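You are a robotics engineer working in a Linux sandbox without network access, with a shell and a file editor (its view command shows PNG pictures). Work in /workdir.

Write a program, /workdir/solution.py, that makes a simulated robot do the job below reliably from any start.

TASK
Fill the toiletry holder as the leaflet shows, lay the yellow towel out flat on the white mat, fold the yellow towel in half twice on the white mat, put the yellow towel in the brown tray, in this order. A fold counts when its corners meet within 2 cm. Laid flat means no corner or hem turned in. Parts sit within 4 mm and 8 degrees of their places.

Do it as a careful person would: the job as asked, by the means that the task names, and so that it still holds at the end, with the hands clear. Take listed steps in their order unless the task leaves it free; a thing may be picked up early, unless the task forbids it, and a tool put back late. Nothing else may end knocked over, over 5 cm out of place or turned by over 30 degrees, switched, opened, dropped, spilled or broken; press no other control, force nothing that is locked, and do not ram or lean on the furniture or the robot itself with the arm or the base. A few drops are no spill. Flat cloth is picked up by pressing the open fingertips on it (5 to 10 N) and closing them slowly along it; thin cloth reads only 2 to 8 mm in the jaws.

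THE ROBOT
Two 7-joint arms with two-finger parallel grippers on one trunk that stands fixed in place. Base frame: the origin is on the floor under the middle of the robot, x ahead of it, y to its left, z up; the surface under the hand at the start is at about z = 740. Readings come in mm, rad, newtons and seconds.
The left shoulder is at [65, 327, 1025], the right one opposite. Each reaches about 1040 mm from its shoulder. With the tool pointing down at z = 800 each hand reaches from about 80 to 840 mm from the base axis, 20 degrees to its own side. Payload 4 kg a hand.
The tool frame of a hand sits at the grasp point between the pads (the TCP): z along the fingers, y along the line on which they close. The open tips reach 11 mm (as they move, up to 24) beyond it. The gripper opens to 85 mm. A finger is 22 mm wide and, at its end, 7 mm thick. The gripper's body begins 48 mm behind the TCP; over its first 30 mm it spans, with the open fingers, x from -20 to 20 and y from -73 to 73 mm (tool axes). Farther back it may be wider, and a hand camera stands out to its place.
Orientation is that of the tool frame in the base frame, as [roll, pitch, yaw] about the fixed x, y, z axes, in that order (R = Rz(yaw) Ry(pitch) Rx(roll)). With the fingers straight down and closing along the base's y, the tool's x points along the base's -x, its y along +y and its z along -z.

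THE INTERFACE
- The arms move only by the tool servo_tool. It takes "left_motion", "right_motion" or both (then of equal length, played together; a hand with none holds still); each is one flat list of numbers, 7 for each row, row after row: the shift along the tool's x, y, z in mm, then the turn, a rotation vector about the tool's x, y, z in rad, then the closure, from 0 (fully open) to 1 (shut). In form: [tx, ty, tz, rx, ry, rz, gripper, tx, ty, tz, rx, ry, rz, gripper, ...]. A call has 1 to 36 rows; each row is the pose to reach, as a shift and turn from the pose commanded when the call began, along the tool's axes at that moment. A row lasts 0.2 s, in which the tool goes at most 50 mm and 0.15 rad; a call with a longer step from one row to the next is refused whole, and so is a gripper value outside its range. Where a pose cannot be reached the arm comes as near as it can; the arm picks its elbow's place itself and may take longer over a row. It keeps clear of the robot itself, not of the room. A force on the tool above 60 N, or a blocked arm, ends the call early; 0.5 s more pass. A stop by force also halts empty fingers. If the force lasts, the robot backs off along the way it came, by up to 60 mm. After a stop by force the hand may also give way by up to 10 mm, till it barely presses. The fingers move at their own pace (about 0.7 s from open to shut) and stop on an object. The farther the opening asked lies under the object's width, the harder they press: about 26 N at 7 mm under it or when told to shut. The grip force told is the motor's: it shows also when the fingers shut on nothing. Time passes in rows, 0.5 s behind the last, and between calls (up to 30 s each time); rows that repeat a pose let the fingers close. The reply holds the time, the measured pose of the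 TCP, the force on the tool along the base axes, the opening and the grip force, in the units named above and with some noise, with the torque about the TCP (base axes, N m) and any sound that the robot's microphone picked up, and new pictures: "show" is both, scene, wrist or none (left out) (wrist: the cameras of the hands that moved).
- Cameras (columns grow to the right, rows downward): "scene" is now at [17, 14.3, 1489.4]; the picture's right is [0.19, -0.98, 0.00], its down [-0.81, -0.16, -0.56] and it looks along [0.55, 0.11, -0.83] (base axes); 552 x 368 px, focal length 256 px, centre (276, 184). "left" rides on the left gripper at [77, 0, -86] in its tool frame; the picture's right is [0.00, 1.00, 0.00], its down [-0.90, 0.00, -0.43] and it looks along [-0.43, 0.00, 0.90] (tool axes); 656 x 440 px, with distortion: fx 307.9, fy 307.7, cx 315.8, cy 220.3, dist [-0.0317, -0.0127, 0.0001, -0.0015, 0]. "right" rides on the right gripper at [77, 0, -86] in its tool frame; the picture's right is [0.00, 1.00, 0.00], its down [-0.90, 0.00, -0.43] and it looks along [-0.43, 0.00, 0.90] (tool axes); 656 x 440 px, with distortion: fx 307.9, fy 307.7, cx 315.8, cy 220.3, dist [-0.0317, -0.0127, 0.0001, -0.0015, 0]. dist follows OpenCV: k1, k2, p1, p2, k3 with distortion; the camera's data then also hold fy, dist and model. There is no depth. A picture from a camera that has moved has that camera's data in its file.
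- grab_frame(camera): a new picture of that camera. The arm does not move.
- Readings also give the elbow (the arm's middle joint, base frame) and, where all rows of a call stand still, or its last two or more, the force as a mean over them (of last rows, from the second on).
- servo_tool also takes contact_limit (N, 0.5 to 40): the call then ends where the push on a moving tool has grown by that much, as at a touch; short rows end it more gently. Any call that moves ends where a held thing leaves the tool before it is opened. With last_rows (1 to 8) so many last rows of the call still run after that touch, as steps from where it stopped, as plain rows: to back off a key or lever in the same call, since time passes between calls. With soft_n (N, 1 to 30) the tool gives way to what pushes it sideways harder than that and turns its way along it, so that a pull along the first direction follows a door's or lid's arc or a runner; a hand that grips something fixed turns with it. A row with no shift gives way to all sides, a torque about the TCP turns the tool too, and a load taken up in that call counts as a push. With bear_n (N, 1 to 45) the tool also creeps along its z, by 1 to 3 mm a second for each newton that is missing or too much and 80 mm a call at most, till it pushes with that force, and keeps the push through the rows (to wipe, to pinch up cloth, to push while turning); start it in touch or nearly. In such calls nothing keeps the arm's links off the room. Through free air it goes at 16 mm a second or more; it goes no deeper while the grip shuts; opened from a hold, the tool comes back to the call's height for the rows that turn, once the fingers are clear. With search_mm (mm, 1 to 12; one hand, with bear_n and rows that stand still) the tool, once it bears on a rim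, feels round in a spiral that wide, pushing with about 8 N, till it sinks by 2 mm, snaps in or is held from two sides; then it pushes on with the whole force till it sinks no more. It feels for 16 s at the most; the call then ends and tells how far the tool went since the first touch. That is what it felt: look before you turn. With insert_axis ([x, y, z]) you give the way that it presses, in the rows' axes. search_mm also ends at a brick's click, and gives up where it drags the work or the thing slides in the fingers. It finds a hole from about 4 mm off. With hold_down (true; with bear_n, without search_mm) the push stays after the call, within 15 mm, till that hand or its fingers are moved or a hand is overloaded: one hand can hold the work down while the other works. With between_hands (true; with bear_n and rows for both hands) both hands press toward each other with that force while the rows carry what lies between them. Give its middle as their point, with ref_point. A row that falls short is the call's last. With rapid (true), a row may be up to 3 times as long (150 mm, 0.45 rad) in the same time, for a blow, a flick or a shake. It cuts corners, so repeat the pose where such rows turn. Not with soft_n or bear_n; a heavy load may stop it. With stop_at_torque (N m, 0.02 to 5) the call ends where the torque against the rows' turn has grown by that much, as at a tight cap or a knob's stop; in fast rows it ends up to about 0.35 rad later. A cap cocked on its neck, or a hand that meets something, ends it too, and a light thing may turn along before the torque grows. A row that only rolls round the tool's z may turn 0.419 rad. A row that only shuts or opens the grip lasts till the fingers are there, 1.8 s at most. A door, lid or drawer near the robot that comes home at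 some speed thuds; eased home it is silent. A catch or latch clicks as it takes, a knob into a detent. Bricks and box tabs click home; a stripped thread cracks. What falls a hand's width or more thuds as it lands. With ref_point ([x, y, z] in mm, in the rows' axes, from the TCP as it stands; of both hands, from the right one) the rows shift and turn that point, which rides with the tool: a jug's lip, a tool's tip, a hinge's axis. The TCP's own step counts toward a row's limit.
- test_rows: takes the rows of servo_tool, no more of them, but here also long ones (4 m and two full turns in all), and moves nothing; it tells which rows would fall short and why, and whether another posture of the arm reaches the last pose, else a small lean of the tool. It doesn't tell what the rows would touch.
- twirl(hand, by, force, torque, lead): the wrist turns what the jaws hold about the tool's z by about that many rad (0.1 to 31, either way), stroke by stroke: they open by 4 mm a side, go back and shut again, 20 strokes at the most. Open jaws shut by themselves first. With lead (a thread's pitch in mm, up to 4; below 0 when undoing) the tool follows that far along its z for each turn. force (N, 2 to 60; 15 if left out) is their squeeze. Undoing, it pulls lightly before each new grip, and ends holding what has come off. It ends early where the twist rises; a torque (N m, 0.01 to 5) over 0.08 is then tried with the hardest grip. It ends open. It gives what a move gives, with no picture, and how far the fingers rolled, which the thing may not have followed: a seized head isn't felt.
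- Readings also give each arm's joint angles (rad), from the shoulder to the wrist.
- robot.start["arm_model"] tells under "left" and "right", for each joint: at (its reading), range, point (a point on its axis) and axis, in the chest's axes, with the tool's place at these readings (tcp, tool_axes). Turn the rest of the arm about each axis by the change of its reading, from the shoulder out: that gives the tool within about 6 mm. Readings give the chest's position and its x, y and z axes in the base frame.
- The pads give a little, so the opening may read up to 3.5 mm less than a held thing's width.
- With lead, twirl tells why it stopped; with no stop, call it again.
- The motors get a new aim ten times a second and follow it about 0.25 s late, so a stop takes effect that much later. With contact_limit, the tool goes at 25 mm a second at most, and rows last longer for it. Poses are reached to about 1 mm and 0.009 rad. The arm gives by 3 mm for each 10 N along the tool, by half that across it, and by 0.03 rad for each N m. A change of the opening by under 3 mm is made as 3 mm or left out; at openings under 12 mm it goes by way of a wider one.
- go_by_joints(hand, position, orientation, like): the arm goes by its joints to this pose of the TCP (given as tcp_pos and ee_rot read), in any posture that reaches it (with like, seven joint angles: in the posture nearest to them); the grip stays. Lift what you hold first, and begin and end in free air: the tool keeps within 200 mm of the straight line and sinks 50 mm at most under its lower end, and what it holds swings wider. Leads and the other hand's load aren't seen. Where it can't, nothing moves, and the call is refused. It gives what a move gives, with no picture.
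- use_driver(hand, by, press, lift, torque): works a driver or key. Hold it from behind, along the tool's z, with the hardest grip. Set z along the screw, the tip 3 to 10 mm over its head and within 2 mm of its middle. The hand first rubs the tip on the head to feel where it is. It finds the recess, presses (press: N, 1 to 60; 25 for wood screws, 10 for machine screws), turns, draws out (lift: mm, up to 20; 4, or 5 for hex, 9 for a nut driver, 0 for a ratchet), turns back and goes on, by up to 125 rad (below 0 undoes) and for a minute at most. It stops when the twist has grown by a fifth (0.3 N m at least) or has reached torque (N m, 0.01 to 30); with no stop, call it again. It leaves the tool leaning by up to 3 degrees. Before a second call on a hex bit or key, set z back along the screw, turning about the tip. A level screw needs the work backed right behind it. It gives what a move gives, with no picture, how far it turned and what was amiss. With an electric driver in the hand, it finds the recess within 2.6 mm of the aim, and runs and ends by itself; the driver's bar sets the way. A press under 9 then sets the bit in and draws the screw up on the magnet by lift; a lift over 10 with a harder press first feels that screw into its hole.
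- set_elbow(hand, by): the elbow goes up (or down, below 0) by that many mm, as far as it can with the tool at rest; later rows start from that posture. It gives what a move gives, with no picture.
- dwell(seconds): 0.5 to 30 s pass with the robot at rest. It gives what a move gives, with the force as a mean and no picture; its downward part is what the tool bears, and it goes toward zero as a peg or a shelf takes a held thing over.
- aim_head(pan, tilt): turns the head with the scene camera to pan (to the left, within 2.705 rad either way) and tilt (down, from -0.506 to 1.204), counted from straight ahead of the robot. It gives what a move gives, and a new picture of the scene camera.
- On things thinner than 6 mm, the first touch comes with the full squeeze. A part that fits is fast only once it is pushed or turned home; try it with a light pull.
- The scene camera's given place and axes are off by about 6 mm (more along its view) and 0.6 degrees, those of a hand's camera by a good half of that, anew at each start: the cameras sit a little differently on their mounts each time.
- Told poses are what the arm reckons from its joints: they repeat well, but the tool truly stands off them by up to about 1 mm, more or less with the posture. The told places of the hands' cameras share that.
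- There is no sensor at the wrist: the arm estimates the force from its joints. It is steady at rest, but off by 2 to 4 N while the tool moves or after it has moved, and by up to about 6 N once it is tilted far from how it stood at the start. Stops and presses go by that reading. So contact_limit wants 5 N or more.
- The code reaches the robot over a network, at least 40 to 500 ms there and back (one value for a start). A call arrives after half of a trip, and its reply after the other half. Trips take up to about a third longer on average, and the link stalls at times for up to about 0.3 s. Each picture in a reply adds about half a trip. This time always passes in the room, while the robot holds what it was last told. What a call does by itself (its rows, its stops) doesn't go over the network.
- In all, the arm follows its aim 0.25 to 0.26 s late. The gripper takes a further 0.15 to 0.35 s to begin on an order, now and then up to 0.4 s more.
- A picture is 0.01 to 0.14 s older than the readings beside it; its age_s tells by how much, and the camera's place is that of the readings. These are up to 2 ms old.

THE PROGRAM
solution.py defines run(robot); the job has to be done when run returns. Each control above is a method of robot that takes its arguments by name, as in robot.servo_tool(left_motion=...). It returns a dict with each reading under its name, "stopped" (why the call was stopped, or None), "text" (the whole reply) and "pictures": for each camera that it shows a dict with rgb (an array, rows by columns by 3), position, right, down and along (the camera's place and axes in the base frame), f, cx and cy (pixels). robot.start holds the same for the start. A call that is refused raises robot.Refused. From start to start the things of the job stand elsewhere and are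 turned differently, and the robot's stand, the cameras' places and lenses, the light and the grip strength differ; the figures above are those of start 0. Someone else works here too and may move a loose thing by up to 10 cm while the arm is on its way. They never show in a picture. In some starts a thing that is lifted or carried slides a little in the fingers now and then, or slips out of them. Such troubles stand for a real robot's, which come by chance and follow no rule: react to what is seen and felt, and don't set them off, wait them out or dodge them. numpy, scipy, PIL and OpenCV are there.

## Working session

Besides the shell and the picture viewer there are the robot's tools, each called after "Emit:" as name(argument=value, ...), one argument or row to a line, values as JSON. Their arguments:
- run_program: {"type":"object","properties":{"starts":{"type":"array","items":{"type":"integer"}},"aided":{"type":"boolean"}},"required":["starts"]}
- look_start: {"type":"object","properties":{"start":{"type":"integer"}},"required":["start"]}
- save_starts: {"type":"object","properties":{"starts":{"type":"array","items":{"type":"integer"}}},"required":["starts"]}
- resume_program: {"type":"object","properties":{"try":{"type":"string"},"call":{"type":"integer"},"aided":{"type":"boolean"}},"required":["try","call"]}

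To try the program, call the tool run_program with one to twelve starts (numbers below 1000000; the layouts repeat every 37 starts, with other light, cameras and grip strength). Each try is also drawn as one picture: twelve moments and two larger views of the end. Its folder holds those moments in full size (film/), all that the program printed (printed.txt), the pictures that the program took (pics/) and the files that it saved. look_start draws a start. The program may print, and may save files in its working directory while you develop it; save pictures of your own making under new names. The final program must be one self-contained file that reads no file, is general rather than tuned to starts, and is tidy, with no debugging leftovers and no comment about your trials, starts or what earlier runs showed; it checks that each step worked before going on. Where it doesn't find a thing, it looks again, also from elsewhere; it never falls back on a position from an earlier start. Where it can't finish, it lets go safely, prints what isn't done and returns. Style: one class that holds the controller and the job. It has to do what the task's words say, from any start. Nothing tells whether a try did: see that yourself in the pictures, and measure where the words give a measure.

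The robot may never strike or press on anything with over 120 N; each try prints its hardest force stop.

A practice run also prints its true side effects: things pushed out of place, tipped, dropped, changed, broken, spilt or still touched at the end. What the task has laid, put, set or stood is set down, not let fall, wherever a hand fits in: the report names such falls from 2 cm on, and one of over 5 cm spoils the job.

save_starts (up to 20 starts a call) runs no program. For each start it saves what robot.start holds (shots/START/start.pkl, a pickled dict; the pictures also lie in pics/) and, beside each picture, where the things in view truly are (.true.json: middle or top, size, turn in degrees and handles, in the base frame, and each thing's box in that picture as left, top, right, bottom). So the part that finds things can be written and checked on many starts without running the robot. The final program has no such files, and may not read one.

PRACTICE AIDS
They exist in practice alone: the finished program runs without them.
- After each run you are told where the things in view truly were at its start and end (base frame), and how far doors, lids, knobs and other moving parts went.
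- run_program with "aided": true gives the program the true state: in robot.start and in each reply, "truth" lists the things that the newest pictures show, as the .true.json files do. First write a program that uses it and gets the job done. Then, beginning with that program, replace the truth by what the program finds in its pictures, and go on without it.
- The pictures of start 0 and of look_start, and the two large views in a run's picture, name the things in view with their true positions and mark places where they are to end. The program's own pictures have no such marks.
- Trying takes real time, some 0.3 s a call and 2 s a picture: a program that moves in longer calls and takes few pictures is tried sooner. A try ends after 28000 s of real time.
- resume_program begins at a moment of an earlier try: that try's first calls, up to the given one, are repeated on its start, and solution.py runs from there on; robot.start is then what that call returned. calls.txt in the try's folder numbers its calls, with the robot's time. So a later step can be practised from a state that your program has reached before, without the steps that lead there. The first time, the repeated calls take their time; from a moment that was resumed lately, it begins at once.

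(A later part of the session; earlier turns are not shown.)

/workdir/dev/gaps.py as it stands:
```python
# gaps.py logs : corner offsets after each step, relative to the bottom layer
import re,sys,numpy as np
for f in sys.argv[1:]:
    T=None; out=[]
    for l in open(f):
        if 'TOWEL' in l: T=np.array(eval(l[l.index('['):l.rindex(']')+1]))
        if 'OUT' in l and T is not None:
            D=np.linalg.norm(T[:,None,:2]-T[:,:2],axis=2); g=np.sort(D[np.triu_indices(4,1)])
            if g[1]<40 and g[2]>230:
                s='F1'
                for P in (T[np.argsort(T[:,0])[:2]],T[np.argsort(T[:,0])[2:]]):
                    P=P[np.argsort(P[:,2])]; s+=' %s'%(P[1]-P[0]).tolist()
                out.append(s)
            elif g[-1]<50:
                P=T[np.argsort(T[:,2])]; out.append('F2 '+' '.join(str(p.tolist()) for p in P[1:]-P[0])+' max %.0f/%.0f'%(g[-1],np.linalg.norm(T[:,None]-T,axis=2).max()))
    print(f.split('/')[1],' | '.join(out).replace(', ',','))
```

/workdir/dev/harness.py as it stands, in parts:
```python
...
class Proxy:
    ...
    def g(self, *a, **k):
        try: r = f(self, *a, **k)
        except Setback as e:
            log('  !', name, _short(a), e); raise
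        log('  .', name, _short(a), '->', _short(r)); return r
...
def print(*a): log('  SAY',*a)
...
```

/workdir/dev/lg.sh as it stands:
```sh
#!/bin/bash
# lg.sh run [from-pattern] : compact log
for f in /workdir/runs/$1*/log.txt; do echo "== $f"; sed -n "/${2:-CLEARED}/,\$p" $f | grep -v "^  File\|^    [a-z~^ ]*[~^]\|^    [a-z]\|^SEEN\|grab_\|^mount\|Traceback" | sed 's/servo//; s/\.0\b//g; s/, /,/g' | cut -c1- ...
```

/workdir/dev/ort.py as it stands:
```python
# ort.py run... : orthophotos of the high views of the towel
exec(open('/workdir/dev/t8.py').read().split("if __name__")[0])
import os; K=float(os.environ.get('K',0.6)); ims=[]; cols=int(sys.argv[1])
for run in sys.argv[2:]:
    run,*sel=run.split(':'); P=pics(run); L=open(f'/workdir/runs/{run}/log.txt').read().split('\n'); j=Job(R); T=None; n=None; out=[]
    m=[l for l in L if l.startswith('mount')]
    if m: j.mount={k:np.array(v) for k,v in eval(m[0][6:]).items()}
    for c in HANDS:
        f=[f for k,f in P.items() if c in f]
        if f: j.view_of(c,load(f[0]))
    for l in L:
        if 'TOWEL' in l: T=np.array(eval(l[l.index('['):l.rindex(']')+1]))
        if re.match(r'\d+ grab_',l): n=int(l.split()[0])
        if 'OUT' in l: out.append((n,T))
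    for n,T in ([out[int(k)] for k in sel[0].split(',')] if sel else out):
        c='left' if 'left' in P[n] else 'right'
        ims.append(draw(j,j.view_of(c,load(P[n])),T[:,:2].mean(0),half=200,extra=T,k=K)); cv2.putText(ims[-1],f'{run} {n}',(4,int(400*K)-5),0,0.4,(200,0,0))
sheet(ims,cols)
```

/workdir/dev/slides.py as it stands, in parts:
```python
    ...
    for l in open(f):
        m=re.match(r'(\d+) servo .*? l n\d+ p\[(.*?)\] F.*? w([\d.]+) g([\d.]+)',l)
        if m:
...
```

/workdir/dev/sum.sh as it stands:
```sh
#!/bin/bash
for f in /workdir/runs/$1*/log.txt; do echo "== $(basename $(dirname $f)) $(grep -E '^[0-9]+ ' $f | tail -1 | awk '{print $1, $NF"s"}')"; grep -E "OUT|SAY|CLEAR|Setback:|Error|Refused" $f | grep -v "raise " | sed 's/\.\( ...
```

Emit:
run_program(
  starts=[1,33,8,2],
  aided=true,
)

```text
start 1: the program ran to its end; ended at 472 s after 224 calls; force stops 0; side effects: none; picture: runs/046_start1/film.png
truly, at the start (base frame, mm): toiletry holder middle [518.0, 423.0, 754.0], turned -90.0 degrees; orange hair wash bottle middle [627.0, 405.0, 783.0], turned 125.0 degrees; green hair balm bottle middle [794.0, 452.0, 783.0], turned -11.0 degrees; blue shower gel bottle middle [730.0, 315.0, 783.0], turned -57.0 degrees; purple hand cream bottle middle [641.0, 342.0, 783.0], turned -34.0 degrees; red bath foam bottle middle [729.0, 477.0, 783.0], turned 102.0 degrees; pink soap bar middle [794.0, 344.0, 762.0], turned -143.0 degrees; yellow towel middle [531.0, -301.0, 752.0], its own corners [[444.0, -203.0, 743.0], [535.0, -474.0, 745.0], [610.0, -386.0, 743.0], [531.0, -134.0, 761.0]], 46% lying open; white mat top [630.0, 100.0, 742.0], turned -90.0 degrees; brown tray top [768.0, -243.0, 745.0],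 turned -92.0 degrees; brown tray middle [768.0, -243.0, 752.0], turned -92.0 degrees
truly, at the end (base frame, mm): toiletry holder middle [518.0, 423.0, 754.0], turned -90.0 degrees; orange hair wash bottle middle [627.0, 405.0, 783.0], turned 125.0 degrees; green hair balm bottle middle [794.0, 452.0, 783.0], turned -11.0 degrees; blue shower gel bottle middle [730.0, 315.0, 783.0], turned -57.0 degrees; purple hand cream bottle middle [641.0, 342.0, 783.0], turned -34.0 degrees; red bath foam bottle middle [729.0, 477.0, 783.0], turned 102.0 degrees; pink soap bar middle [794.0, 344.0, 762.0], turned -143.0 degrees; yellow towel middle [753.0, -251.0, 760.0], its own corners [[794.0, -334.0, 753.0], [790.0, -328.0, 774.0], [771.0, -333.0, 748.0], [789.0, -334.0, 748.0]], 25% lying open; white mat top [630.0, 100.0, 742.0], turned -90.0 degrees; brown tray top [756.0, -232.0, 745.0], turned -92.0 degrees; brown tray middle [756.0, -232.0, 752.0], turned -92.0 degrees
tion.py", line 1299, in tend_towel
    raise Setback("the towel is not done")
<run_path>.Setback: the towel is not done

start 33: the program ran to its end; ended at 535 s after 234 calls; force stops 0; side effects: none; picture: runs/046_start33/film.png
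truly, at the start (base frame, mm): toiletry holder middle [409.0, 288.0, 754.0], turned -94.0 degrees; orange hair wash bottle middle [562.0, 294.0, 783.0], turned 34.0 degrees; green hair balm bottle middle [485.0, 421.0, 783.0], turned -43.0 degrees; blue shower gel bottle middle [509.0, 517.0, 783.0], turned 25.0 degrees; purple hand cream bottle middle [568.0, 204.0, 783.0], turned 77.0 degrees; red bath foam bottle middle [718.0, 211.0, 783.0], turned 83.0 degrees; pink soap bar middle [678.0, 437.0, 762.0], turned 101.0 degrees; yellow towel middle [430.0, -425.0, 752.0], its own corners [[345.0, -325.0, 743.0], [430.0, -598.0, 745.0], [507.0, -512.0, 743.0], [433.0, -258.0, 761.0]], 46% lying open; white mat top [530.0, 0.0, 742.0], turned -90.0 degrees; brown tray top [676.0, -352.0, 745.0], turned -118.0 degrees; brown tray middle [676.0, -352.0, 752.0], turned -118.0 degrees
truly, at the end (base frame, mm): toiletry holder middle [409.0, 288.0, 754.0], turned -94.0 degrees; orange hair wash bottle middle [562.0, 294.0, 783.0], turned 34.0 degrees; green hair balm bottle middle [485.0, 421.0, 783.0], turned -43.0 degrees; blue shower gel bottle middle [509.0, 517.0, 783.0], turned 25.0 degrees; purple hand cream bottle middle [568.0, 204.0, 783.0], turned 77.0 degrees; red bath foam bottle middle [718.0, 211.0, 783.0], turned 83.0 degrees; pink soap bar middle [678.0, 437.0, 762.0], turned 101.0 degrees; yellow towel middle [525.0, -11.0, 745.0], its own corners [[672.0, -161.0, 745.0], [671.0, 127.0, 747.0], [388.0, 130.0, 745.0], [388.0, -153.0, 746.0]], 100% lying open; white mat top [530.0, 0.0, 742.0], turned -90.0 degrees; brown tray middle [677.0, -345.0, 752.0], turned -112.0 degrees
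tion.py", line 1299, in tend_towel
    raise Setback("the towel is not done")
<run_path>.Setback: the towel is not done

start 8: the program ran to its end; ended at 420 s after 179 calls; force stops 0; side effects: none; picture: runs/046_start8/film.png
truly, at the start (base frame, mm): toiletry holder middle [527.0, 390.0, 754.0], turned -89.0 degrees; orange hair wash bottle middle [679.0, 474.0, 783.0], turned 176.0 degrees; green hair balm bottle middle [790.0, 437.0, 783.0], turned -39.0 degrees; blue shower gel bottle middle [728.0, 362.0, 783.0], turned -169.0 degrees; purple hand cream bottle middle [483.0, 523.0, 783.0], turned -46.0 degrees; red bath foam bottle middle [658.0, 397.0, 783.0], turned -168.0 degrees; pink soap bar middle [667.0, 322.0, 762.0], turned -55.0 degrees; yellow towel middle [524.0, -274.0, 752.0], its own corners [[444.0, -170.0, 743.0], [515.0, -447.0, 745.0], [597.0, -365.0, 743.0], [536.0, -107.0, 761.0]], 45% lying open; white mat top [630.0, 100.0, 742.0], turned -90.0 degrees; brown tray top [757.0, -203.0, 745.0], turned -91.0 degrees
truly, at the end (base frame, mm): toiletry holder middle [527.0, 390.0, 754.0], turned -89.0 degrees; orange hair wash bottle middle [679.0, 474.0, 783.0], turned 176.0 degrees; green hair balm bottle middle [790.0, 437.0, 783.0], turned -39.0 degrees; blue shower gel bottle middle [728.0, 362.0, 783.0], turned -169.0 degrees; purple hand cream bottle middle [483.0, 523.0, 783.0], turned -46.0 degrees; red bath foam bottle middle [658.0, 397.0, 783.0], turned -168.0 degrees; pink soap bar middle [667.0, 322.0, 762.0], turned -55.0 degrees; yellow towel middle [749.0, -208.0, 762.0], its own corners [[790.0, -291.0, 767.0], [779.0, -287.0, 748.0], [789.0, -289.0, 753.0], [806.0, -286.0, 761.0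]], 23% lying open; white mat top [630.0, 100.0, 742.0], turned -90.0 degrees; brown tray top [757.0, -203.0, 745.0], turned -91.0 degrees; brown tray middle [757.0, -203.0, 752.0], turned -91.0 degrees

start 2: the program ran to its end; ended at 231 s after 94 calls; force stops 0; side effects: none; picture: runs/046_start2/film.png
truly, at the start (base frame, mm): toiletry holder middle [404.0, 402.0, 754.0], turned -101.0 degrees; orange hair wash bottle middle [669.0, 343.0, 783.0], turned 16.0 degrees; green hair balm bottle middle [597.0, 391.0, 783.0], turned 157.0 degrees; blue shower gel bottle middle [451.0, 589.0, 783.0], turned 10.0 degrees; purple hand cream bottle middle [576.0, 561.0, 783.0], turned -25.0 degrees; red bath foam bottle middle [680.0, 470.0, 783.0], turned -89.0 degrees; pink soap bar middle [505.0, 535.0, 762.0], turned 165.0 degrees; yellow towel middle [424.0, -325.0, 752.0], its own corners [[338.0, -226.0, 743.0], [426.0, -498.0, 745.0], [502.0, -411.0, 743.0], [425.0, -158.0, 761.0]], 46% lying open; white mat top [530.0, 100.0, 742.0], turned -90.0 degrees; brown tray top [691.0, -243.0, 745.0], turned -59.0 degrees; toiletry leaflet middle [881.0, 290.0, 873.0], turned -104.0 degrees
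truly, at the end (base frame, mm): toiletry holder middle [404.0, 402.0, 754.0], turned -101.0 degrees; orange hair wash bottle middle [669.0, 343.0, 783.0], turned 16.0 degrees; green hair balm bottle middle [597.0, 391.0, 783.0], turned 157.0 degrees; blue shower gel bottle middle [451.0, 589.0, 783.0], turned 10.0 degrees; purple hand cream bottle middle [576.0, 561.0, 783.0], turned -25.0 degrees; red bath foam bottle middle [680.0, 470.0, 783.0], turned -89.0 degrees; pink soap bar middle [505.0, 535.0, 762.0], turned 165.0 degrees; yellow towel middle [678.0, -255.0, 760.0], its own corners [[773.0, -277.0, 755.0], [744.0, -303.0, 748.0], [757.0, -302.0, 750.0], [776.0, -286.0, 748.0]], 26% lying open; white mat top [530.0, 100.0, 742.0], turned -90.0 degrees; brown tray top [691.0, -243.0, 745.0], turned -59.0 degrees; brown tray middle [691.0, -243.0, 752.0], turned -59.0 degrees
```

```bash
cd /workdir && dev/sum.sh 046 170; python3 dev/gaps.py runs/046*/log.txt; grep -h " test " runs/046*/log.txt | cut -c1-200
```

```text
== 046_start1 224 1607s
CLEARED {[627.6 93.2 741.1] yaw -0.3 tilt 0.0 score 0.90 support 0.93}
 OUT from 20 area 0.43 box [164 329] fill 0.67 rel [ -99 -398] hems [163 274 134 263] tips [ 4 28 17 12 31 14 21] folds None gaps [111,116,247,264,286,340] open 0.46
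 OUT from 40 area 0.47 box [271 201] fill 0.73 rel [ -8 -93] hems [233 195 159 208] tips [ 7 20 5 32 35 9] folds None gaps [103,127,196,196,256,290] open 0.5
 SAY Trying again: missed the towel.
 OUT from 57 area 0.46 box [271 200] fill 0.71 rel [ -6 -90] hems [232 193 128 214] tips [19 21 10 38 38 7] folds None gaps [103,132,182,195,260,281] open 0.48
 OUT from 78 area 0.58 box [301 234] fill 0.69 rel [-18 8] hems [231 161 294 173] tips [ 9 46 12 13 8] folds None gaps [136,188,225,244,263,303] open 0.61
 OUT from 97 area 0.62 box [264 277] fill 0.71 rel [-65 -30] hems [186 236 265 275] tips [11 3 16 13] folds None gaps [112,233,265,267,279,346] open 0.64
 OUT from 118 area 0.96 box [295 297] fill 0.93 rel [-23 -12] hems [280 288 283 291] tips [ 5 3 12 4] folds 0 gaps [279,281,286,290,400,403] open 1.0
 OUT from 135 area 0.50 box [307 149] fill 0.93 rel [-22 -77] hems [290 144 301 146] tips [ 3 8 5 25 11] folds 1 gaps [9,21,273,282,289,298] open 0.53
 OUT from 152 area 0.27 box [161 153] fill 0.92 rel [ 49 -68] hems [161 150 144 150] tips [ 3 4 22 4] folds 2 gaps [8,17,23,25,30,31] open 0.29
 OUT from 172 area 0.23 box [137 168] fill 0.84 rel [ 116 -336] hems [130 151 136 146] tips [54 9 4 18 7 36] folds None gaps [12,14,31,34,45,48] open 0.24
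 SAY Trying again: missed the towel.
 OUT from 187 area 0.25 box [148 155] fill 0.91 rel [ 128 -343] hems [141 147 141 146] tips [18 20 19 2] folds 2 gaps [5,6,7,18,20,23] open 0.25
 SAY Trying again: the hands cannot get at the towel.
 OUT from 200 area 0.25 box [148 155] fill 0.91 rel [ 128 -343] hems [141 147 142 145] tips [17 19 15 3] folds 2 gaps [5,6,7,18,20,23] open 0.25
 SAY Trying again: the hands cannot get at the towel.
 OUT from 211 area 0.25 box [148 155] fill 0.91 rel [ 128 -343] hems [141 148 141 145] tips [18 20 16 2] folds 2 gaps [5,6,7,18,20,23] open 0.25
 SAY Trying again: the arms cannot get at a hem of the towel.
<run_path>.Setback: the towel is not done
== 046_start2 94 721s
CLEARED {[525.1 100.2 741 ] yaw 0.1 tilt 0.0 score 0.98 support 0.99}
 OUT from 20 area 0.43 box [164 329] fill 0.68 rel [-103 -426] hems [162 276 135 262] tips [ 4 28 17 10 30 13 24] folds None gaps [110,116,247,264,286,340] open 0.46
 OUT from 42 area 0.97 box [298 295] fill 0.93 rel [-3 9] hems [286 293 286 285] tips [2 4 2 3] folds 0 gaps [282,285,285,292,402,407] open 1.0
 OUT from 59 area 0.52 box [305 152] fill 0.94 rel [ 4 -63] hems [293 147 296 147] tips [23 6 9 2 19] folds 1 gaps [12,18,273,285,289,301] open 0.54
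 OUT from 76 area 0.27 box [158 155] fill 0.93 rel [ 75 -56] hems [150 148 149 147] tips [13 5 22 17] folds 2 gaps [11,12,20,24,32,34] open 0.27
 OUT from 92 area 0.26 box [152 157] fill 0.93 rel [ 156 -352] hems [144 152 145 146] tips [10 12 8 30 26 41] folds 2 gaps [9,13,25,30,36,39] open 0.26
== 046_start33 234 1744s
CLEARED {[526.8 2.6 740.9] yaw -0.2 tilt 0.0 score 0.90 support 0.96}
 OUT from 20 area 0.43 box [164 330] fill 0.67 rel [-101 -431] hems [163 275 135 263] tips [ 7 29 18 11 34 12 24] folds None gaps [111,115,247,265,286,340] open 0.46
 OUT from 39 area 0.33 box [273 177] fill 0.57 rel [26 59] hems [244 125 269 40] tips [23 28 48 8] folds None gaps [85,92,122,153,196,269] open 0.34
 OUT from 60 area 0.60 box [283 265] fill 0.67 rel [64 -3] hems [275 260 142 208] tips [13 10 46 7] folds None gaps [92,159,176,190,263,275] open 0.63
 OUT from 79 area 0.95 box [293 295] fill 0.92 rel [ -4 -12] hems [283 291 286 277] tips [5 5 4 7] folds 0 gaps [276,280,285,290,392,408] open 0.99
 OUT from 96 area 0.50 box [310 149] fill 0.91 rel [ -3 -78] hems [302 149 299 139] tips [ 9 4 8 18] folds 1 gaps [8,9,279,287,288,296] open 0.52
 OUT from 113 area 0.28 box [162 157] fill 0.91 rel [ 68 -83] hems [154 148 143 152] tips [ 3 23 38 11 8] folds 2 gaps [5,6,8,10,12,18] open 0.28
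 OUT from 129 area 0.23 box [150 159] fill 0.82 rel [ 135 -359] hems [111 150 151 147] tips [14 11 13 11] folds None gaps [6,7,11,12,16,16] open 0.24
 SAY Trying again: the towel has moved.
 OUT from 137 area 0.23 box [150 159] fill 0.82 rel [ 136 -359] hems [113 149 150 146] tips [15 10 14 10] folds None gaps [6,7,11,12,16,16] open 0.24
 SAY Trying again: missed the towel.
 OUT from 152 area 0.27 box [163 154] fill 0.90 rel [ 155 -374] hems [149 150 152 139] tips [ 0 18 42 16 11] folds 2 gaps [1,8,9,11,16,16] open 0.27
 OUT from 173 area 0.36 box [175 238] fill 0.73 rel [-42 36] hems [105 217 134 201] tips [29 29 6] folds None gaps [41,79,91,135,213,223] open 0.38
 OUT from 196 area 0.73 box [291 275] fill 0.77 rel [ 0 -46] hems [309 250 290 140] tips [13 4 11 20] folds None gaps [140,180,208,214,286,346] open 0.75
 OUT from 217 area 0.94 box [290 298] fill 0.91 rel [-23 -24] hems [263 251 283 291] tips [5 8 4] folds None gaps [228,244,283,290,335,396] open 0.97
<run_path>.Setback: the towel is not done
== 046_start8 179 1384s
CLEARED {[632.1 105 741 ] yaw -0.2 tilt 0.0 score 0.86 support 0.57}
 OUT from 20 area 0.43 box [164 329] fill 0.67 rel [-110 -382] hems [163 274 135 262] tips [ 4 26 16 10 29 14 21] folds None gaps [112,116,248,265,286,341] open 0.45
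 OUT from 40 area 0.59 box [318 201] fill 0.78 rel [-15 -39] hems [247 202 286 191] tips [17 16 5 5 32] folds None gaps [150,190,268,285,305,342] open 0.61
 SAY Trying again: the hands cannot get at the towel.
 OUT from 47 area 0.59 box [318 201] fill 0.78 rel [-15 -38] hems [246 201 286 191] tips [17 15 5 4 33] folds None gaps [150,190,268,285,305,342] open 0.61
 OUT from 68 area 0.70 box [291 226] fill 0.90 rel [-26 -18] hems [271 201 285 222] tips [17 31 4 4 6] folds None gaps [131,152,284,284,311,323] open 0.73
 OUT from 89 area 0.78 box [294 242] fill 0.92 rel [ -7 -19] hems [280 240 286 213] tips [ 7 2 3 13] folds None gaps [144,190,278,284,317,335] open 0.8
 OUT from 110 area 0.92 box [291 299] fill 0.89 rel [-16 -38] hems [284 248 288 293] tips [3 5 4 5] folds None gaps [246,258,287,291,349,412] open 0.95
 OUT from 127 area 0.97 box [294 298] fill 0.94 rel [-4 -9] hems [284 293 284 286] tips [3 1 3 4] folds 0 gaps [282,283,285,291,397,409] open 1.0
 OUT from 144 area 0.52 box [304 153] fill 0.93 rel [ -3 -79] hems [295 148 297 146] tips [ 3 8 2 20] folds 1 gaps [10,11,278,288,289,299] open 0.55
 OUT from 161 area 0.27 box [157 155] fill 0.92 rel [ 65 -79] hems [152 148 140 152] tips [16 9 15 18] folds 2 gaps [6,8,10,13,15,22] open 0.27
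 OUT from 177 area 0.24 box [149 156] fill 0.85 rel [ 123 -316] hems [125 143 147 151] tips [ 1 4 12 14 33] folds 2 gaps [2,10,12,17,17,27] open 0.23
046_start1 F1 [16,-14,11] [9,0,12] | F2 [8,-1,7] [31,3,11] [24,18,26] max 31/40 | F2 [-43,-14,1] [-30,-8,4] [-3,12,18] max 48/51 | F2 [-18,1,0] [5,0,5] [1,6,26] max 23/33 | F2 [-18,1,0] [5,0,5] [1,6,26] max 23/33 | F2 [-18,1,0] [5,0,5] [1,6,26] max 23/33
046_start2 F1 [16,-8,15] [12,-1,6] | F2 [12,0,2] [32,3,2] [31,14,12] max 34/36 | F2 [32,17,0] [13,1,2] [29,26,7] max 39/40
046_start33 F1 [9,-1,15] [8,-1,16] | F2 [9,-5,5] [13,-12,9] [7,-10,23] max 18/26 | F2 [-4,-11,5] [-1,-16,10] [-11,-11,19] max 16/25 | F2 [-4,-11,5] [-1,-16,10] [-11,-11,19] max 16/25 | F2 [-11,-3,7] [-10,-12,9] [-11,-11,26] max 16/30
046_start8 F1 [11,-3,14] [10,-3,5] | F2 [7,-3,5] [22,-3,14] [12,-6,22] max 22/26 | F2 [10,-2,5] [27,1,13] [11,-4,19] max 27/30
23 test every row is in reach 84
46 test every row is in reach 289
61 test every row is in reach 389
82 test every row is in reach 568
103 test every row is in reach 752
175 test left hand would fall short: row 7 (row 7: joint 4 at its end (1 is at the shoulder); short by 127.0 mm and 4.206 rad; another posture of the arm reaches the last pose) 1362
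176 test every row is in reach 1363
191 test right hand would fall short: row 1, 2, 3, 4, 5, 6, 7 (row 1: joint 7 at its end (1 is at the shoulder); short by 154.0 mm and 1.553 rad; another posture of the arm reaches the last pose) 1476
192 test left hand would fall short: row 1, 2, 7 (row 1: the arm would meet the other arm; short by 36.0 mm and 0.087 rad; another posture of the arm reaches the last pose) / right hand would fall sho
193 test right hand would fall short: row 1, 2, 3, 4, 5, 6, 7 (row 1: joint 7 at its end (1 is at the shoulder); short by 174.0 mm and 1.518 rad; another posture of the arm reaches the last pose) 1484
194 test left hand would fall short: row 2, 7 (row 2: the arm would meet the other arm; short by 139.0 mm and 0.349 rad; another posture of the arm reaches the last pose) / right hand would fall short
195 test left hand would fall short: row 4 (row 4: the arm would meet the other arm; short by 45.0 mm and 0.192 rad; another posture of the arm reaches the last pose) / right hand would fall short: ro
196 test left hand would fall short: row 2, 3 (row 2: the arm would meet the other arm; short by 5.0 mm and 0.0 rad; another posture of the arm reaches the last pose) / right hand would fall short: ro
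197 test every row is in reach 1497
204 test right hand would fall short: row 1, 2, 3, 4, 5, 6, 7 (row 1: joint 7 at its end (1 is at the shoulder); short by 155.0 mm and 1.588 rad; another posture of the arm reaches the last pose) 1511
205 test left hand would fall short: row 1, 2, 7 (row 1: the arm would meet the other arm; short by 39.0 mm and 0.105 rad; another posture of the arm reaches the last pose) / right hand would fall sho
206 test right hand would fall short: row 1, 2, 3, 4, 5, 6, 7 (row 1: joint 7 at its end (1 is at the shoulder); short by 171.0 mm and 1.536 rad; another posture of the arm reaches the last pose) 1519
207 test left hand would fall short: row 2, 7 (row 2: the arm would meet the other arm; short by 151.0 mm and 0.349 rad; another posture of the arm reaches the last pose) / right hand would fall short
208 test every row is in reach 1528
215 test right hand would fall short: row 1, 2, 3, 4, 5, 6, 7 (row 1: joint 7 at its end (1 is at the shoulder); short by 156.0 mm and 1.606 rad; another posture of the arm reaches the last pose) 1550
216 test left hand would fall short: row 1, 2, 7 (row 1: the arm would meet the other arm; short by 39.0 mm and 0.105 rad; another posture of the arm reaches the last pose) / right hand would fall sho
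217 test left hand would fall short: row 1, 3, 4, 5, 6, 7 (row 1: the arm would meet the other arm; short by 346.0 mm and 0.855 rad; another posture of the arm reaches the last pose) / right hand woul
218 test left hand would fall short: row 2, 7 (row 2: the arm would meet the other arm; short by 148.0 mm and 0.384 rad; another posture of the arm reaches the last pose) / right hand would fall short
219 test right hand would fall short: row 1, 2, 3, 4, 5, 6, 7 (row 1: joint 7 at its end (1 is at the shoulder); short by 172.0 mm and 1.536 rad; another posture of the arm reaches the last pose) 1583
220 test left hand would fall short: row 2 (row 2: the arm would meet the other arm; short by 115.0 mm and 0.524 rad; another posture of the arm reaches the last pose) / right hand would fall short: r
221 test left hand would fall short: row 2 (row 2: the arm would meet the other arm; short by 103.0 mm and 0.401 rad; another posture of the arm reaches the last pose) / right hand would fall short: r
222 test left hand would fall short: row 7 (row 7: joint 6, 7 at its end (1 is at the shoulder); short by 44.0 mm and 1.414 rad; another posture of the arm reaches the last pose) / right hand would fa
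25 test every row is in reach 86
25 test every row is in reach 95
45 test every row is in reach 263
66 test every row is in reach 455
132 test every row is in reach 978
141 test every row is in reach 1005
156 test every row is in reach 1183
179 test every row is in reach 1339
200 test every row is in reach 1488
221 test every row is in reach 1643
23 test every row is in reach 86
44 test every row is in reach 284
51 test every row is in reach 315
72 test every row is in reach 513
93 test every row is in reach 685
114 test every row is in reach 890
```

```bash
cd /workdir && python3 dev/ort.py 8 046_start1:1,3,4,5,6,7,8,9 046_start33:1,2,3,4,5,6,9,10 046_start8:1,3,4,5,6,7,8,9 046_start2:1,2,3,4; sed -n '24,41p' <(grep -E "^[0-9]+ |TOWEL|SAY" runs/046_start1/log.txt | sed -n '/^20 /,$p' | head -0); dev/lg.sh 046_start1 "^23 test" 200 | sed -n '3,26p'
```

```text
  . can_carry [[{left: [ 550.7 -162.4  900.     8.6    0.     0.    40. ],right: [ 465.  -228.3  900.    20.2    0.     0.    40. ]},{left: [ 550.7 -162.4  744.     8.6    0.     0.    40. ],right: [ 
24   l n20 p[551.3,-161,838.3] F[1,-1.7,-0.2] w40 g0 | r n20 p[461.6,-229.7,835.7] F[0.6,-1.8,0.3] w39.6 g0.1  67.7 88
27   l n3 p[551,-161.9,794.1] F[-0.1,-0.6,2] w40 g0.1 | r n3 p[461.8,-229.2,794.7] F[-0.3,-1,-0.2] w39.6 g0.1  69.1 93
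28  {'contact_limit': 7} l n7 p[550.8,-161.3,769.4] F[-1.2,0.4,2.2] w40 g0 | r n7 p[460.8,-229.4,771] F[-0.3,-1.4,0.9] w39.6 g0.1  71 99
      TOWEL [[443,-206,743],[535,-474,745],[610,-386,743],[531,-135,743]] 0.46 774
29  {'bear_n': 8} l n14 p[551.6,-163.3,769.2] F[-0.6,-1.1,7.9] w7.9 g13.6 | r n14 p[466.1,-228.9,768.9] F[1.1,-3.5,8.3] w7.9 g15.3  75 115
      TOWEL [[456,-220,741],[528,-461,745],[609,-385,743],[539,-150,743]] 0.43 771
30   l n3 p[551.6,-163.3,769.2] F[-0.6,-1,8] w7.9 g14.3 | r n3 p[466.2,-228.9,768.9] F[1,-3.5,8.2] w7.9 g15.6  80.9 142
31   l n4 p[552.1,-156.9,818.9] F[0.2,0.9,-0.1] w7.6 g11.6 | r n4 p[458.7,-230,821.7] F[0,-1.2,0.1] w7.2 g14.7  82.4 151
      TOWEL [[440,-227,784],[529,-450,744],[604,-375,744],[534,-151,787]] 0.43 813
32   l n20 p[673.3,138.7,1061.9] F[-0.3,-1.1,-0.3] w6 g7.1 | r n20 p[673.6,23.6,1062.4] F[-0.2,-1.8,-1.1] w6 g10  87.8 195
      TOWEL [[681,3,1026],[692,-5,798],[729,119,830],[670,114,1036]] 0.14 1058
33   l n2 p[673.4,138.7,1062.4] F[-0.7,-0.8,-1] w6 g6.6 | r n2 p[673.6,24.3,1062.6] F[-0.2,-2,-1.4] w6 g10.2  88.8 200
      TOWEL [[680,3,1027],[677,-7,799],[735,112,828],[670,114,1036]] 0.15 1059
34  {'contact_limit': 6} l n23 p[673.3,166.3,1061.7] F[1.1,-4.1,0.7] w4.8 g4.2 | r n23 p[673.5,-3.2,1062.1] F[0.2,0.6,0.2] w6 g10.1 row 11 (right hand): the force on the tool changed by as mu 91.5 213
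      TOWEL [[680,-27,1028],[691,-32,798],[723,128,832],[666,139,1038]] 0.14 1056
35   l n3 p[673.7,160.6,1061.5] F[-0.5,-1.5,-0.3] w4.8 g4.5 | r n3 p[674,2.1,1060.6] F[-0.3,-1,-1] w4.8 g28.6  93.3 220
      TOWEL [[680,-26,1030],[687,-40,798],[725,123,825],[667,136,1035]] 0.14 1053
36  {'contact_limit': 6} l n16 p[673.5,184,1061.6] F[-0.6,-0.1,-0.4] w0 g23.4 | r n16 p[673.8,-21.6,1060.8] F[0.7,-1,-0.3] w4.8 g28.8 row 7 (left hand): the held thing left the tool; the comman 95.1 2
      TOWEL [[679,-50,1030],[688,-51,797],[706,70,805],[679,36,907]] 0.15 1052
37   l n19 p[519.1,181.9,799.1] F[-1.2,-0.6,-0.2] w0 g23.3 | r n19 p[519.4,-18.8,798.8] F[0.3,-2.6,-0.9] w4.3 g28.2  100.2 254
      TOWEL [[509,-47,770],[751,-73,745],[769,30,745],[573,9,745]] 0.45 787
38   l n4 p[527.6,181.7,771.2] F[0.8,-2.5,0.1] w0 g23.1 | r n4 p[526.9,-16.8,780.3] F[-5,-2.3,15.4] w4.3 g29.3  101.6 261
      TOWEL [[513,-43,756],[750,-74,745],[769,31,745],[575,10,744]] 0.46 776
```

View /tmp/a.png

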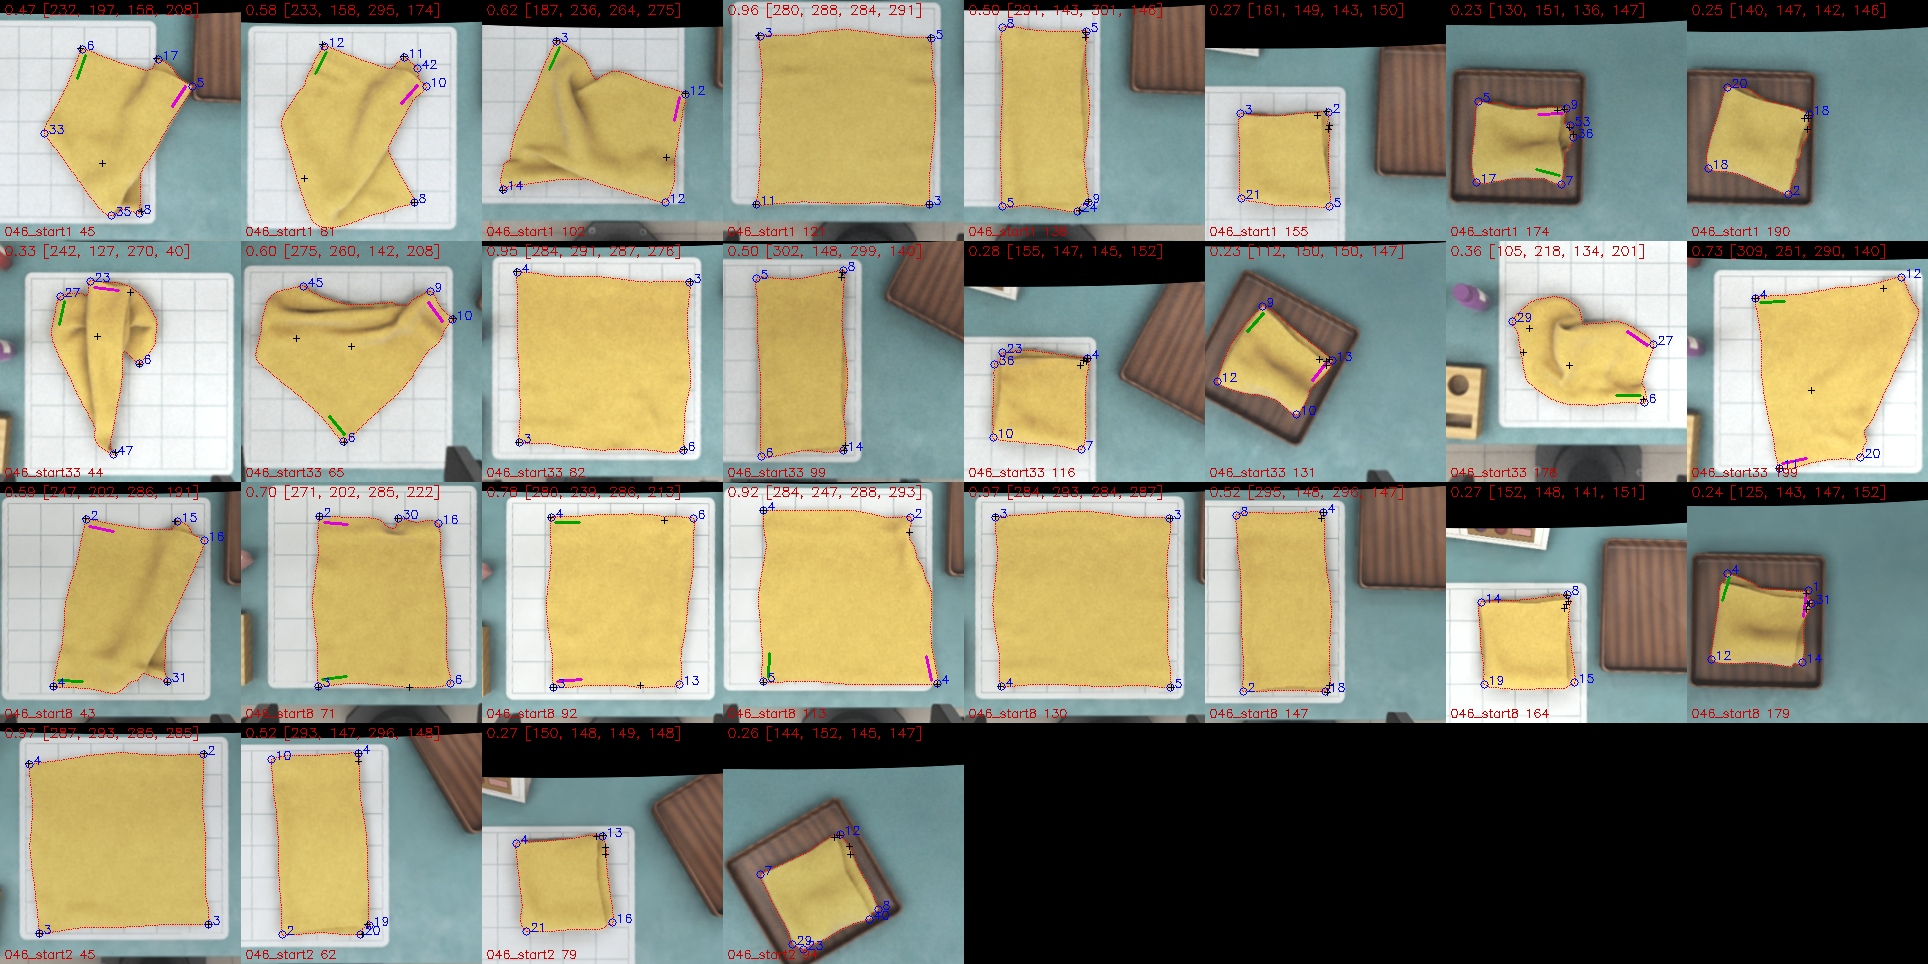

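```bash
cd /workdir && cat > dev/grips.py <<'E'
import re,sys
for f in sys.argv[1:]:
    L=[l for l in open(f) if re.match(r'\d+ servo',l)]; out=[]
    for i,l in enumerate(L):
        if "'bear_n': 8" in l:
            out.append(l.split()[0]+': '+' > '.join('/'.join('%.0f,%.0f'%(float(w),float(g)) for w,g in re.findall(r' w([\d.]+) g([\d.]+)',m)) for m in L[i:i+4]))
    print(f.split('/')[1]); print('\n'.join(out))
E
python3 dev/grips.py runs/046_start{1,8,2}/log.txt runs/045*/log.txt; ls -t dev/x_* | head -3; cat $(ls -t dev/x_* | sed -n 2p) | head -30
```

```text
046_start1
29: 8,14/8,15 > 8,14/8,16 > 8,12/7,15 > 6,7/6,10
52: 6,6/3,0 > 4,28/0,24 > 4,29 > 4,29
67: 8,13/7,9 > 8,13/7,9 > 8,12/6,9 > 8,11/4,29
88: 6,7/8,19 > 4,29/8,19 > 4,29/8,19 > 4,28/8,18
109: 6,6/6,6 > 6,7/4,29 > 4,29/4,29 > 4,29/4,29
127: 7,8/6,7 > 6,8/4,29 > 4,28/4,29 > 4,29/4,29
144: 7,15/11,20 > 7,15/11,20 > 7,15/11,20 > 7,15/11,19
161: 22,27 > 22,28 > 20,23 > 19,27
182: 36,0/36,0 > 0,22/6,19 > 5,28 > 5,29
046_start8
29: 6,16/6,17 > 6,17/6,45 > 5,45/5,44 > 4,45/4,45
57: 4,14/7,32 > 4,14/7,33 > 4,14/7,32 > 4,14/7,31
78: 5,8/10,34 > 4,45/10,34 > 4,45/9,27 > 4,45/7,23
99: 5,6/6,20 > 5,6/6,20 > 5,6/4,45 > 5,6/4,45
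120: 4,16/5,10 > 4,45/4,45 > 4,44/4,45 > 4,45/4,45
136: 5,11/5,10 > 4,45/4,44 > 4,45/4,45 > 4,45/4,45
153: 9,33/6,16 > 9,32/5,44 > 9,32/5,44 > 9,32/5,45
170: 16,40 > 16,40 > 15,39 > 15,35
046_start2
31: 10,14/7,10 > 9,22/7,9 > 9,22/7,8 > 7,22/6,6
51: 7,7/6,7 > 7,7/5,22 > 4,22/4,22 > 4,22/4,22
68: 10,14/7,8 > 10,14/6,22 > 8,19/6,22 > 8,18/6,22
85: 69,0 > 24,20 > 23,18 > 21,20
045_start0
144: 6,8/6,8 > 4,26/4,26 > 4,26/4,26 > 4,26/4,26
153: 6,8/6,7 > 6,7/5,5 > 6,7/4,26 > 6,6/4,26
163: 8,5/8,4 > 6,7/6,8 > 5,25/4,26 > 4,26/4,26
173: 4,26/6,6 > 4,26/6,6 > 4,26/6,6 > 4,26/5,4
dev/x_tow.py
dev/x_g.py
dev/x_t.py
TRACE=[]
def gather(j,grips,tail):
    grips=j.arrange(grips,pinching=True)
    j.carry([{h:j.changed(g,z=z) for h,g in grips.items()} for z in (800,)])
    j.move({h:[j.changed(g,14*UP)] for h,g in grips.items()},step=20,rest=0)
    j.follow({h:[g] for h,g in grips.items()},step=5,contact_limit=7)
    op=[40]*3+list(np.linspace(40,13,8))+tail
    j.play({h:[j.changed(j.pose(h),0.3*(i%2)*UP,opening=o) for i,o in enumerate(op)] for h in grips},bear_n=8)
def grip(j,o): j.play({h:[j.changed(j.pose(h),opening=o)]*3 for h in HANDS})
def main(j):
    m=j.seen['mat']['place'][:2]
    for k,(tail,after) in enumerate((([4]*3,[0]),([0]*3,[4,0]),([8]*3,[4,0]),([0]*3,[1,0]))):
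        log('VARIANT',tail,after)
        gather(j,j.abreast(m+[-100+55*k,0],744,0,250,90,0,40),tail)
        for o in after: grip(j,o)
        j.carry([{h:j.changed(j.pose(h),z=790) for h in HANDS}]); j.carry([{h:j.changed(j.pose(h),z=748) for h in HANDS}],step=15)
        grip(j,45); j.carry([{h:j.changed(j.pose(h),z=800) for h in HANDS}])
    r=j.robot.test_rows(left_motion=[0,0,-50,0,0,0,0.5, 0,300,-50,0,0,0,0.5,0,900,-50,0,0,0,0.5],right_motion=[0,0,-50,0,0,0,0.5]*3); log({k:v for k,v in r.items()})
    r=j.robot.test_rows(left_motion=[-250,0,-50,0,0,0,0.5],right_motion=[0,0,-50,0,0,0,0.5]); log({k:v for k,v in r.items()})
    r=j.robot.test_rows(left_motion=[0,0,-50,0,0,0,0.5],right_motion=[0,0,-50,0,0,0,0.5]); log({k:v for k,v in r.items()})
```

```bash
cd /workdir && cat > dev/spr.py <<'E'
# spr.py logs : one line for each spread
import re,sys,numpy as np
for f in sys.argv[1:]:
    print(f.split('/')[1]); T=None; cur=None
    for l in open(f):
        if 'TOWEL' in l: T=np.array(eval(l[l.index('['):l.rindex(']')+1]))
        if 'can_carry' in l and l.rstrip().endswith('True'):
            G=[np.array(m.split(),float) for m in re.findall(r'(?:left|right): \[([^\]]*)\]',l)[:2]]
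            cur=' '.join('%s(%s,%d)'%(g[[0,1,3]].astype(int).tolist(),'ABCD'[np.linalg.norm(T[:,:2]-g[:2],axis=1).argmin()],np.linalg.norm(T[:,:2]-g[:2],axis=1).min()) for g in G).replace(', ',',')
        elif cur and re.match(r'\d+ servo',l):
            wg='/'.join('%.0f,%.0f'%(float(w),float(g)) for w,g in re.findall(r' w([\d.]+) g([\d.]+)',l)); P=re.findall(r' p\[(.*?)\]',l)
            if 'bear_n' in l: cur+=' @%s %s'%(l.split()[0],wg)
            if "'contact_limit': 6" in l: cur+=' | st %.0f %s'%(np.linalg.norm(np.subtract(eval(P[0]),eval(P[1]))),wg)
            if 'left the tool' in l or 'held thing' in l: cur+=' LOST'+l.split()[0]
        elif cur and 'SAY' in l: cur+=' '+l.strip()[18:50]
        elif cur and 'OUT' in l: print('  ',cur,'->',l.split('area ')[1][:4]); cur=None
E
python3 dev/spr.py runs/046*/log.txt
```

```text
046_start1
   [550,-162,8](D,34) [465,-228,20](A,32) @29 8,14/8,15 | st 170 5,4/6,10 | st 206 0,23/5,29 LOST36 -> 0.47
   [722,47,69](C,29) [670,-114,57](B,74) @52 6,6/3,0 missed the towel. -> 0.46
   [708,53,68](C,31) [710,-92,-47](B,30) @67 8,13/7,9 | st 169 8,11/4,29 | st 172 8,11/4,29 -> 0.58
   [507,24,15](A,30) [712,-2,-62](B,38) @88 6,7/8,19 | st 268 4,29/8,18 -> 0.62
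   [701,140,64](D,29) [617,-62,-101](C,30) @109 6,6/6,6 | st 270 4,29/4,28 -> 0.96
   [796,-288,2](B,13) [698,-284,-14](C,76) @182 36,0/36,0 missed the towel. -> 0.25
   [812,-199,73](B,130) [682,-278,-22](C,104) the hands cannot get at the towe -> 0.25
   [796,-306,-17](B,22) [682,-277,-23](C,104) the hands cannot get at the towe -> 0.25
046_start2
   [446,-183,7](D,33) [359,-248,19](A,31) @31 10,14/7,10 | st 220 7,22/4,22 | st 217 7,22/4,22 -> 0.97
046_start33
   [452,-286,6](D,34) [364,-351,18](A,32) @31 6,8/5,4 LOST34 -> 0.33
   [629,113,77](A,69) [671,38,-5](C,40) @51 8,18/9,16 | st 267 8,18/7,29 -> 0.60
   [432,18,-50](D,29) [622,-144,-53](C,32) @72 6,6/6,10 -> 0.95
   [658,-280,69](B,154) [609,-401,-113](C,69) the towel has moved. -> 0.23
   [737,-327,49](B,123) [658,-435,-125](C,10) @147 5,0/8,19 missed the towel. -> 0.27
   [599,-360,-47](A,114) [683,-443,-52](B,7) @162 8,17/9,19 | st 123 6,12/5,18 | st 123 6,11/5,17 -> 0.36
   [413,-41,0](C,25) [508,-57,-35](C,101) @185 9,19/8,14 | st 106 4,29/5,28 | st 107 4,28/5,29 -> 0.73
   [626,90,100](B,28) [656,-141,-65](A,35) @206 6,6/9,19 | st 239 4,29/8,28 | st 239 4,29/8,29 -> 0.94
046_start8
   [555,-137,5](D,35) [464,-196,16](A,33) @29 6,16/6,17 | st 137 4,45/4,45 | st 136 4,45/4,44 -> 0.59
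   [492,159,-2](D,30) [746,107,-11](C,31) the hands cannot get at the towe -> 0.59
   [732,130,78](C,30) [705,-43,-112](B,59) @57 4,14/7,32 | st 185 4,14/7,31 | st 184 4,14/7,30 -> 0.70
   [493,181,91](D,31) [493,-14,-79](A,61) @78 5,8/10,34 | st 198 4,45/7,24 | st 197 4,45/7,23 -> 0.78
   [738,189,90](C,29) [736,-26,-92](B,43) @99 5,6/6,20 | st 219 5,6/4,45 | st 219 5,6/4,45 -> 0.92
   [503,199,90](D,29) [497,-68,-80](A,30) @120 4,16/5,10 -> 0.97
```

```bash
cd /workdir && for s in 8 2; do dev/lg.sh 046_start$s "^2[35] test" 190 | grep -v can_carry | sed -n '5,19p' | cut -c1-150; done; grep -A3 "^44 test" runs/046_start8/log.txt | cut -c1-330 | tail -2;  grep -B3 "hands cannot" runs/046_start8/log.txt | cut -c1-330
```

```text
      TOWEL [[444,-170,743],[515,-447,745],[597,-365,743],[536,-107,761]] 0.46 773
28  {'contact_limit': 7} l n6 p[555,-137.1,770.6] F[0.3,-0.6,0.8] w39.8 g0 | r n6 p[462.6,-196.7,770.1] F[0,0.6,1] w40.6 g0.2  70.5 99
      TOWEL [[446,-171,742],[515,-447,745],[596,-365,743],[534,-108,743]] 0.45 774
29  {'bear_n': 8} l n14 p[555.5,-139.1,769.5] F[-0.9,-0.8,7.8] w5.9 g15.9 | r n14 p[465.9,-194.9,770] F[1.7,0.2,8.9] w6.2 g16.6  76.4 122
      TOWEL [[455,-185,741],[509,-432,746],[595,-363,743],[539,-126,743]] 0.43 771
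30   l n3 p[555.5,-139.1,769.5] F[-0.9,-0.7,7.7] w5.9 g16.7 | r n3 p[465.9,-195.1,770] F[2.4,0.8,8.2] w5.5 g44.8  82.3 152
31   l n4 p[558.3,-131.8,820.6] F[1.3,0.4,-0.2] w4.7 g45 | r n4 p[460.6,-200.6,822.9] F[1,1.2,-0.1] w5.1 g44.5  83.9 168
      TOWEL [[439,-194,788],[510,-424,745],[590,-353,744],[533,-126,790]] 0.43 812
32   l n20 p[676.1,150.4,1062.3] F[0.3,-1.6,-1.3] w4.3 g44.9 | r n20 p[678.3,36,1062.3] F[-0.2,0.1,0.7] w3.9 g45.1  88.7 201
      TOWEL [[684,17,1026],[684,12,798],[731,127,830],[674,126,1032]] 0.13 1055
33   l n2 p[678.4,149.2,1062.7] F[0.4,-1.4,0.7] w4.3 g45.4 | r n2 p[677.6,36,1063] F[0,0.6,0.9] w3.9 g45.3  89.8 207
      TOWEL [[684,16,1027],[701,-2,801],[741,125,830],[676,125,1032]] 0.14 1056
34  {'contact_limit': 6} l n23 p[677.3,160.7,1062.7] F[0.4,-3.3,-0.5] w4.3 g44.6 | r n23 p[677.6,24.1,1061.8] F[1.9,3.9,0.4] w3.9 g44.6 row 7 (left ha
      TOWEL [[684,3,1026],[710,-12,799],[743,110,824],[672,138,1035]] 0.14 1054
35   l n2 p[678.6,158.7,1062.1] F[-0.3,-1.6,0.5] w4.3 g45.3 | r n2 p[678.7,27.1,1063.1] F[0.9,2.7,0.7] w3.9 g44.6  92.7 221
30  {'contact_limit': 7} l n6 p[448,-182.3,772] F[-3.1,0.5,2] w39.4 g0 | r n6 p[360,-249.3,770.5] F[0.2,0.7,0.6] w39.8 g0.1  73.9 99
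      TOWEL [[337,-228,743],[426,-498,745],[502,-411,743],[425,-159,745]] 0.46 773
31  {'bear_n': 8} l n14 p[445.7,-186.4,768.9] F[-2.9,-0.6,9.2] w9.8 g13.7 | r n14 p[361.5,-248.1,770.1] F[-0.7,-1.1,7.4] w7.4 g9.7  81.4 127
      TOWEL [[344,-241,742],[419,-483,745],[501,-408,743],[426,-178,743]] 0.44 771
32   l n3 p[445.8,-186.7,768.9] F[-2.2,-1.3,8.9] w9.4 g22.3 | r n3 p[361.5,-248.1,770.1] F[-0.8,-1.2,7.4] w7.4 g9.1  87.4 156
33   l n4 p[451.3,-180.1,819.1] F[-3.6,-2.1,0.3] w9 g22 | r n4 p[356,-250.6,822.1] F[0.8,1,-1.4] w6.6 g7.9  88.9 169
      TOWEL [[340,-247,782],[420,-469,745],[494,-393,744],[434,-171,791]] 0.43 811
34   l n21 p[579.1,145.8,1063.9] F[-0.1,-3.1,-0.1] w7.4 g22 | r n21 p[581.2,30.5,1062.2] F[-1,-0.4,-1] w5.9 g6.1  94.6 206
      TOWEL [[589,14,1024],[598,2,795],[657,118,824],[584,128,1034]] 0.13 1056
35   l n2 p[580.3,145.9,1062.9] F[1.2,-2.7,0.4] w7.4 g21.8 | r n2 p[580.1,32.4,1063.1] F[-0.5,0.3,-1.3] w5.9 g6.4  96.4 216
      TOWEL [[588,16,1025],[592,1,797],[654,114,823],[586,128,1033]] 0.13 1055
36  {'contact_limit': 6} l n23 p[580.9,198.5,1061.5] F[-0.2,-5.1,-0.4] w7.4 g22.2 | r n23 p[579.7,-21.1,1061.9] F[-1.7,1.1,0.3] w3.9 g22 row 18 (left 
      TOWEL [[588,-41,1027],[586,-43,792],[672,207,812],[586,187,1029]] 0.1 1054
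37   l n2 p[580.7,195,1061.2] F[-0.6,-2.8,-0.8] w7.4 g21.9 | r n2 p[582.1,-18.6,1060.2] F[0.1,0.1,0.2] w3.9 g21.6  101.6 240
      TOWEL [[590,-40,1026],[599,-43,790],[668,213,810],[586,186,1028]] 0.11 1054
45 servo  l n21 p[492.1, 159.7, 954.6] F[-0.6, 1.4, -1.7] w39.4 g0.2 | r n21 p[737.2, 99.2, 951.0] F[0.2, 0.1, 1.0] w41.3 g0.1  124.3 297
    > right hand out of reach, approached as far as the arm can: row 17 (row 17: the arm would meet the other arm; short by 7.0 mm and 0.017 rad)
  . can_carry [[{left: [492.1 159.1 900.   -2.9   0.    0.   40. ], right: [746.4 107.2 900.  -11.6   0.    0.   40. ]}, {left: [492.1 159.1 744.   -2.9   0.    0.   40. ], right: [746.4 107.2 744.  -11.6   0.    0.   40. ]}, {left: [492.1 159.1 800.   -2.9   0.    0.    0. ], right: [746.4 107.2 800.  -11.6   0.    0.    0. ]},
45 servo  l n21 p[492.1, 159.7, 954.6] F[-0.6, 1.4, -1.7] w39.4 g0.2 | r n21 p[737.2, 99.2, 951.0] F[0.2, 0.1, 1.0] w41.3 g0.1  124.3 297
    > right hand out of reach, approached as far as the arm can: row 17 (row 17: the arm would meet the other arm; short by 7.0 mm and 0.017 rad)
  SAY Trying again: the hands cannot get at the towel.
```

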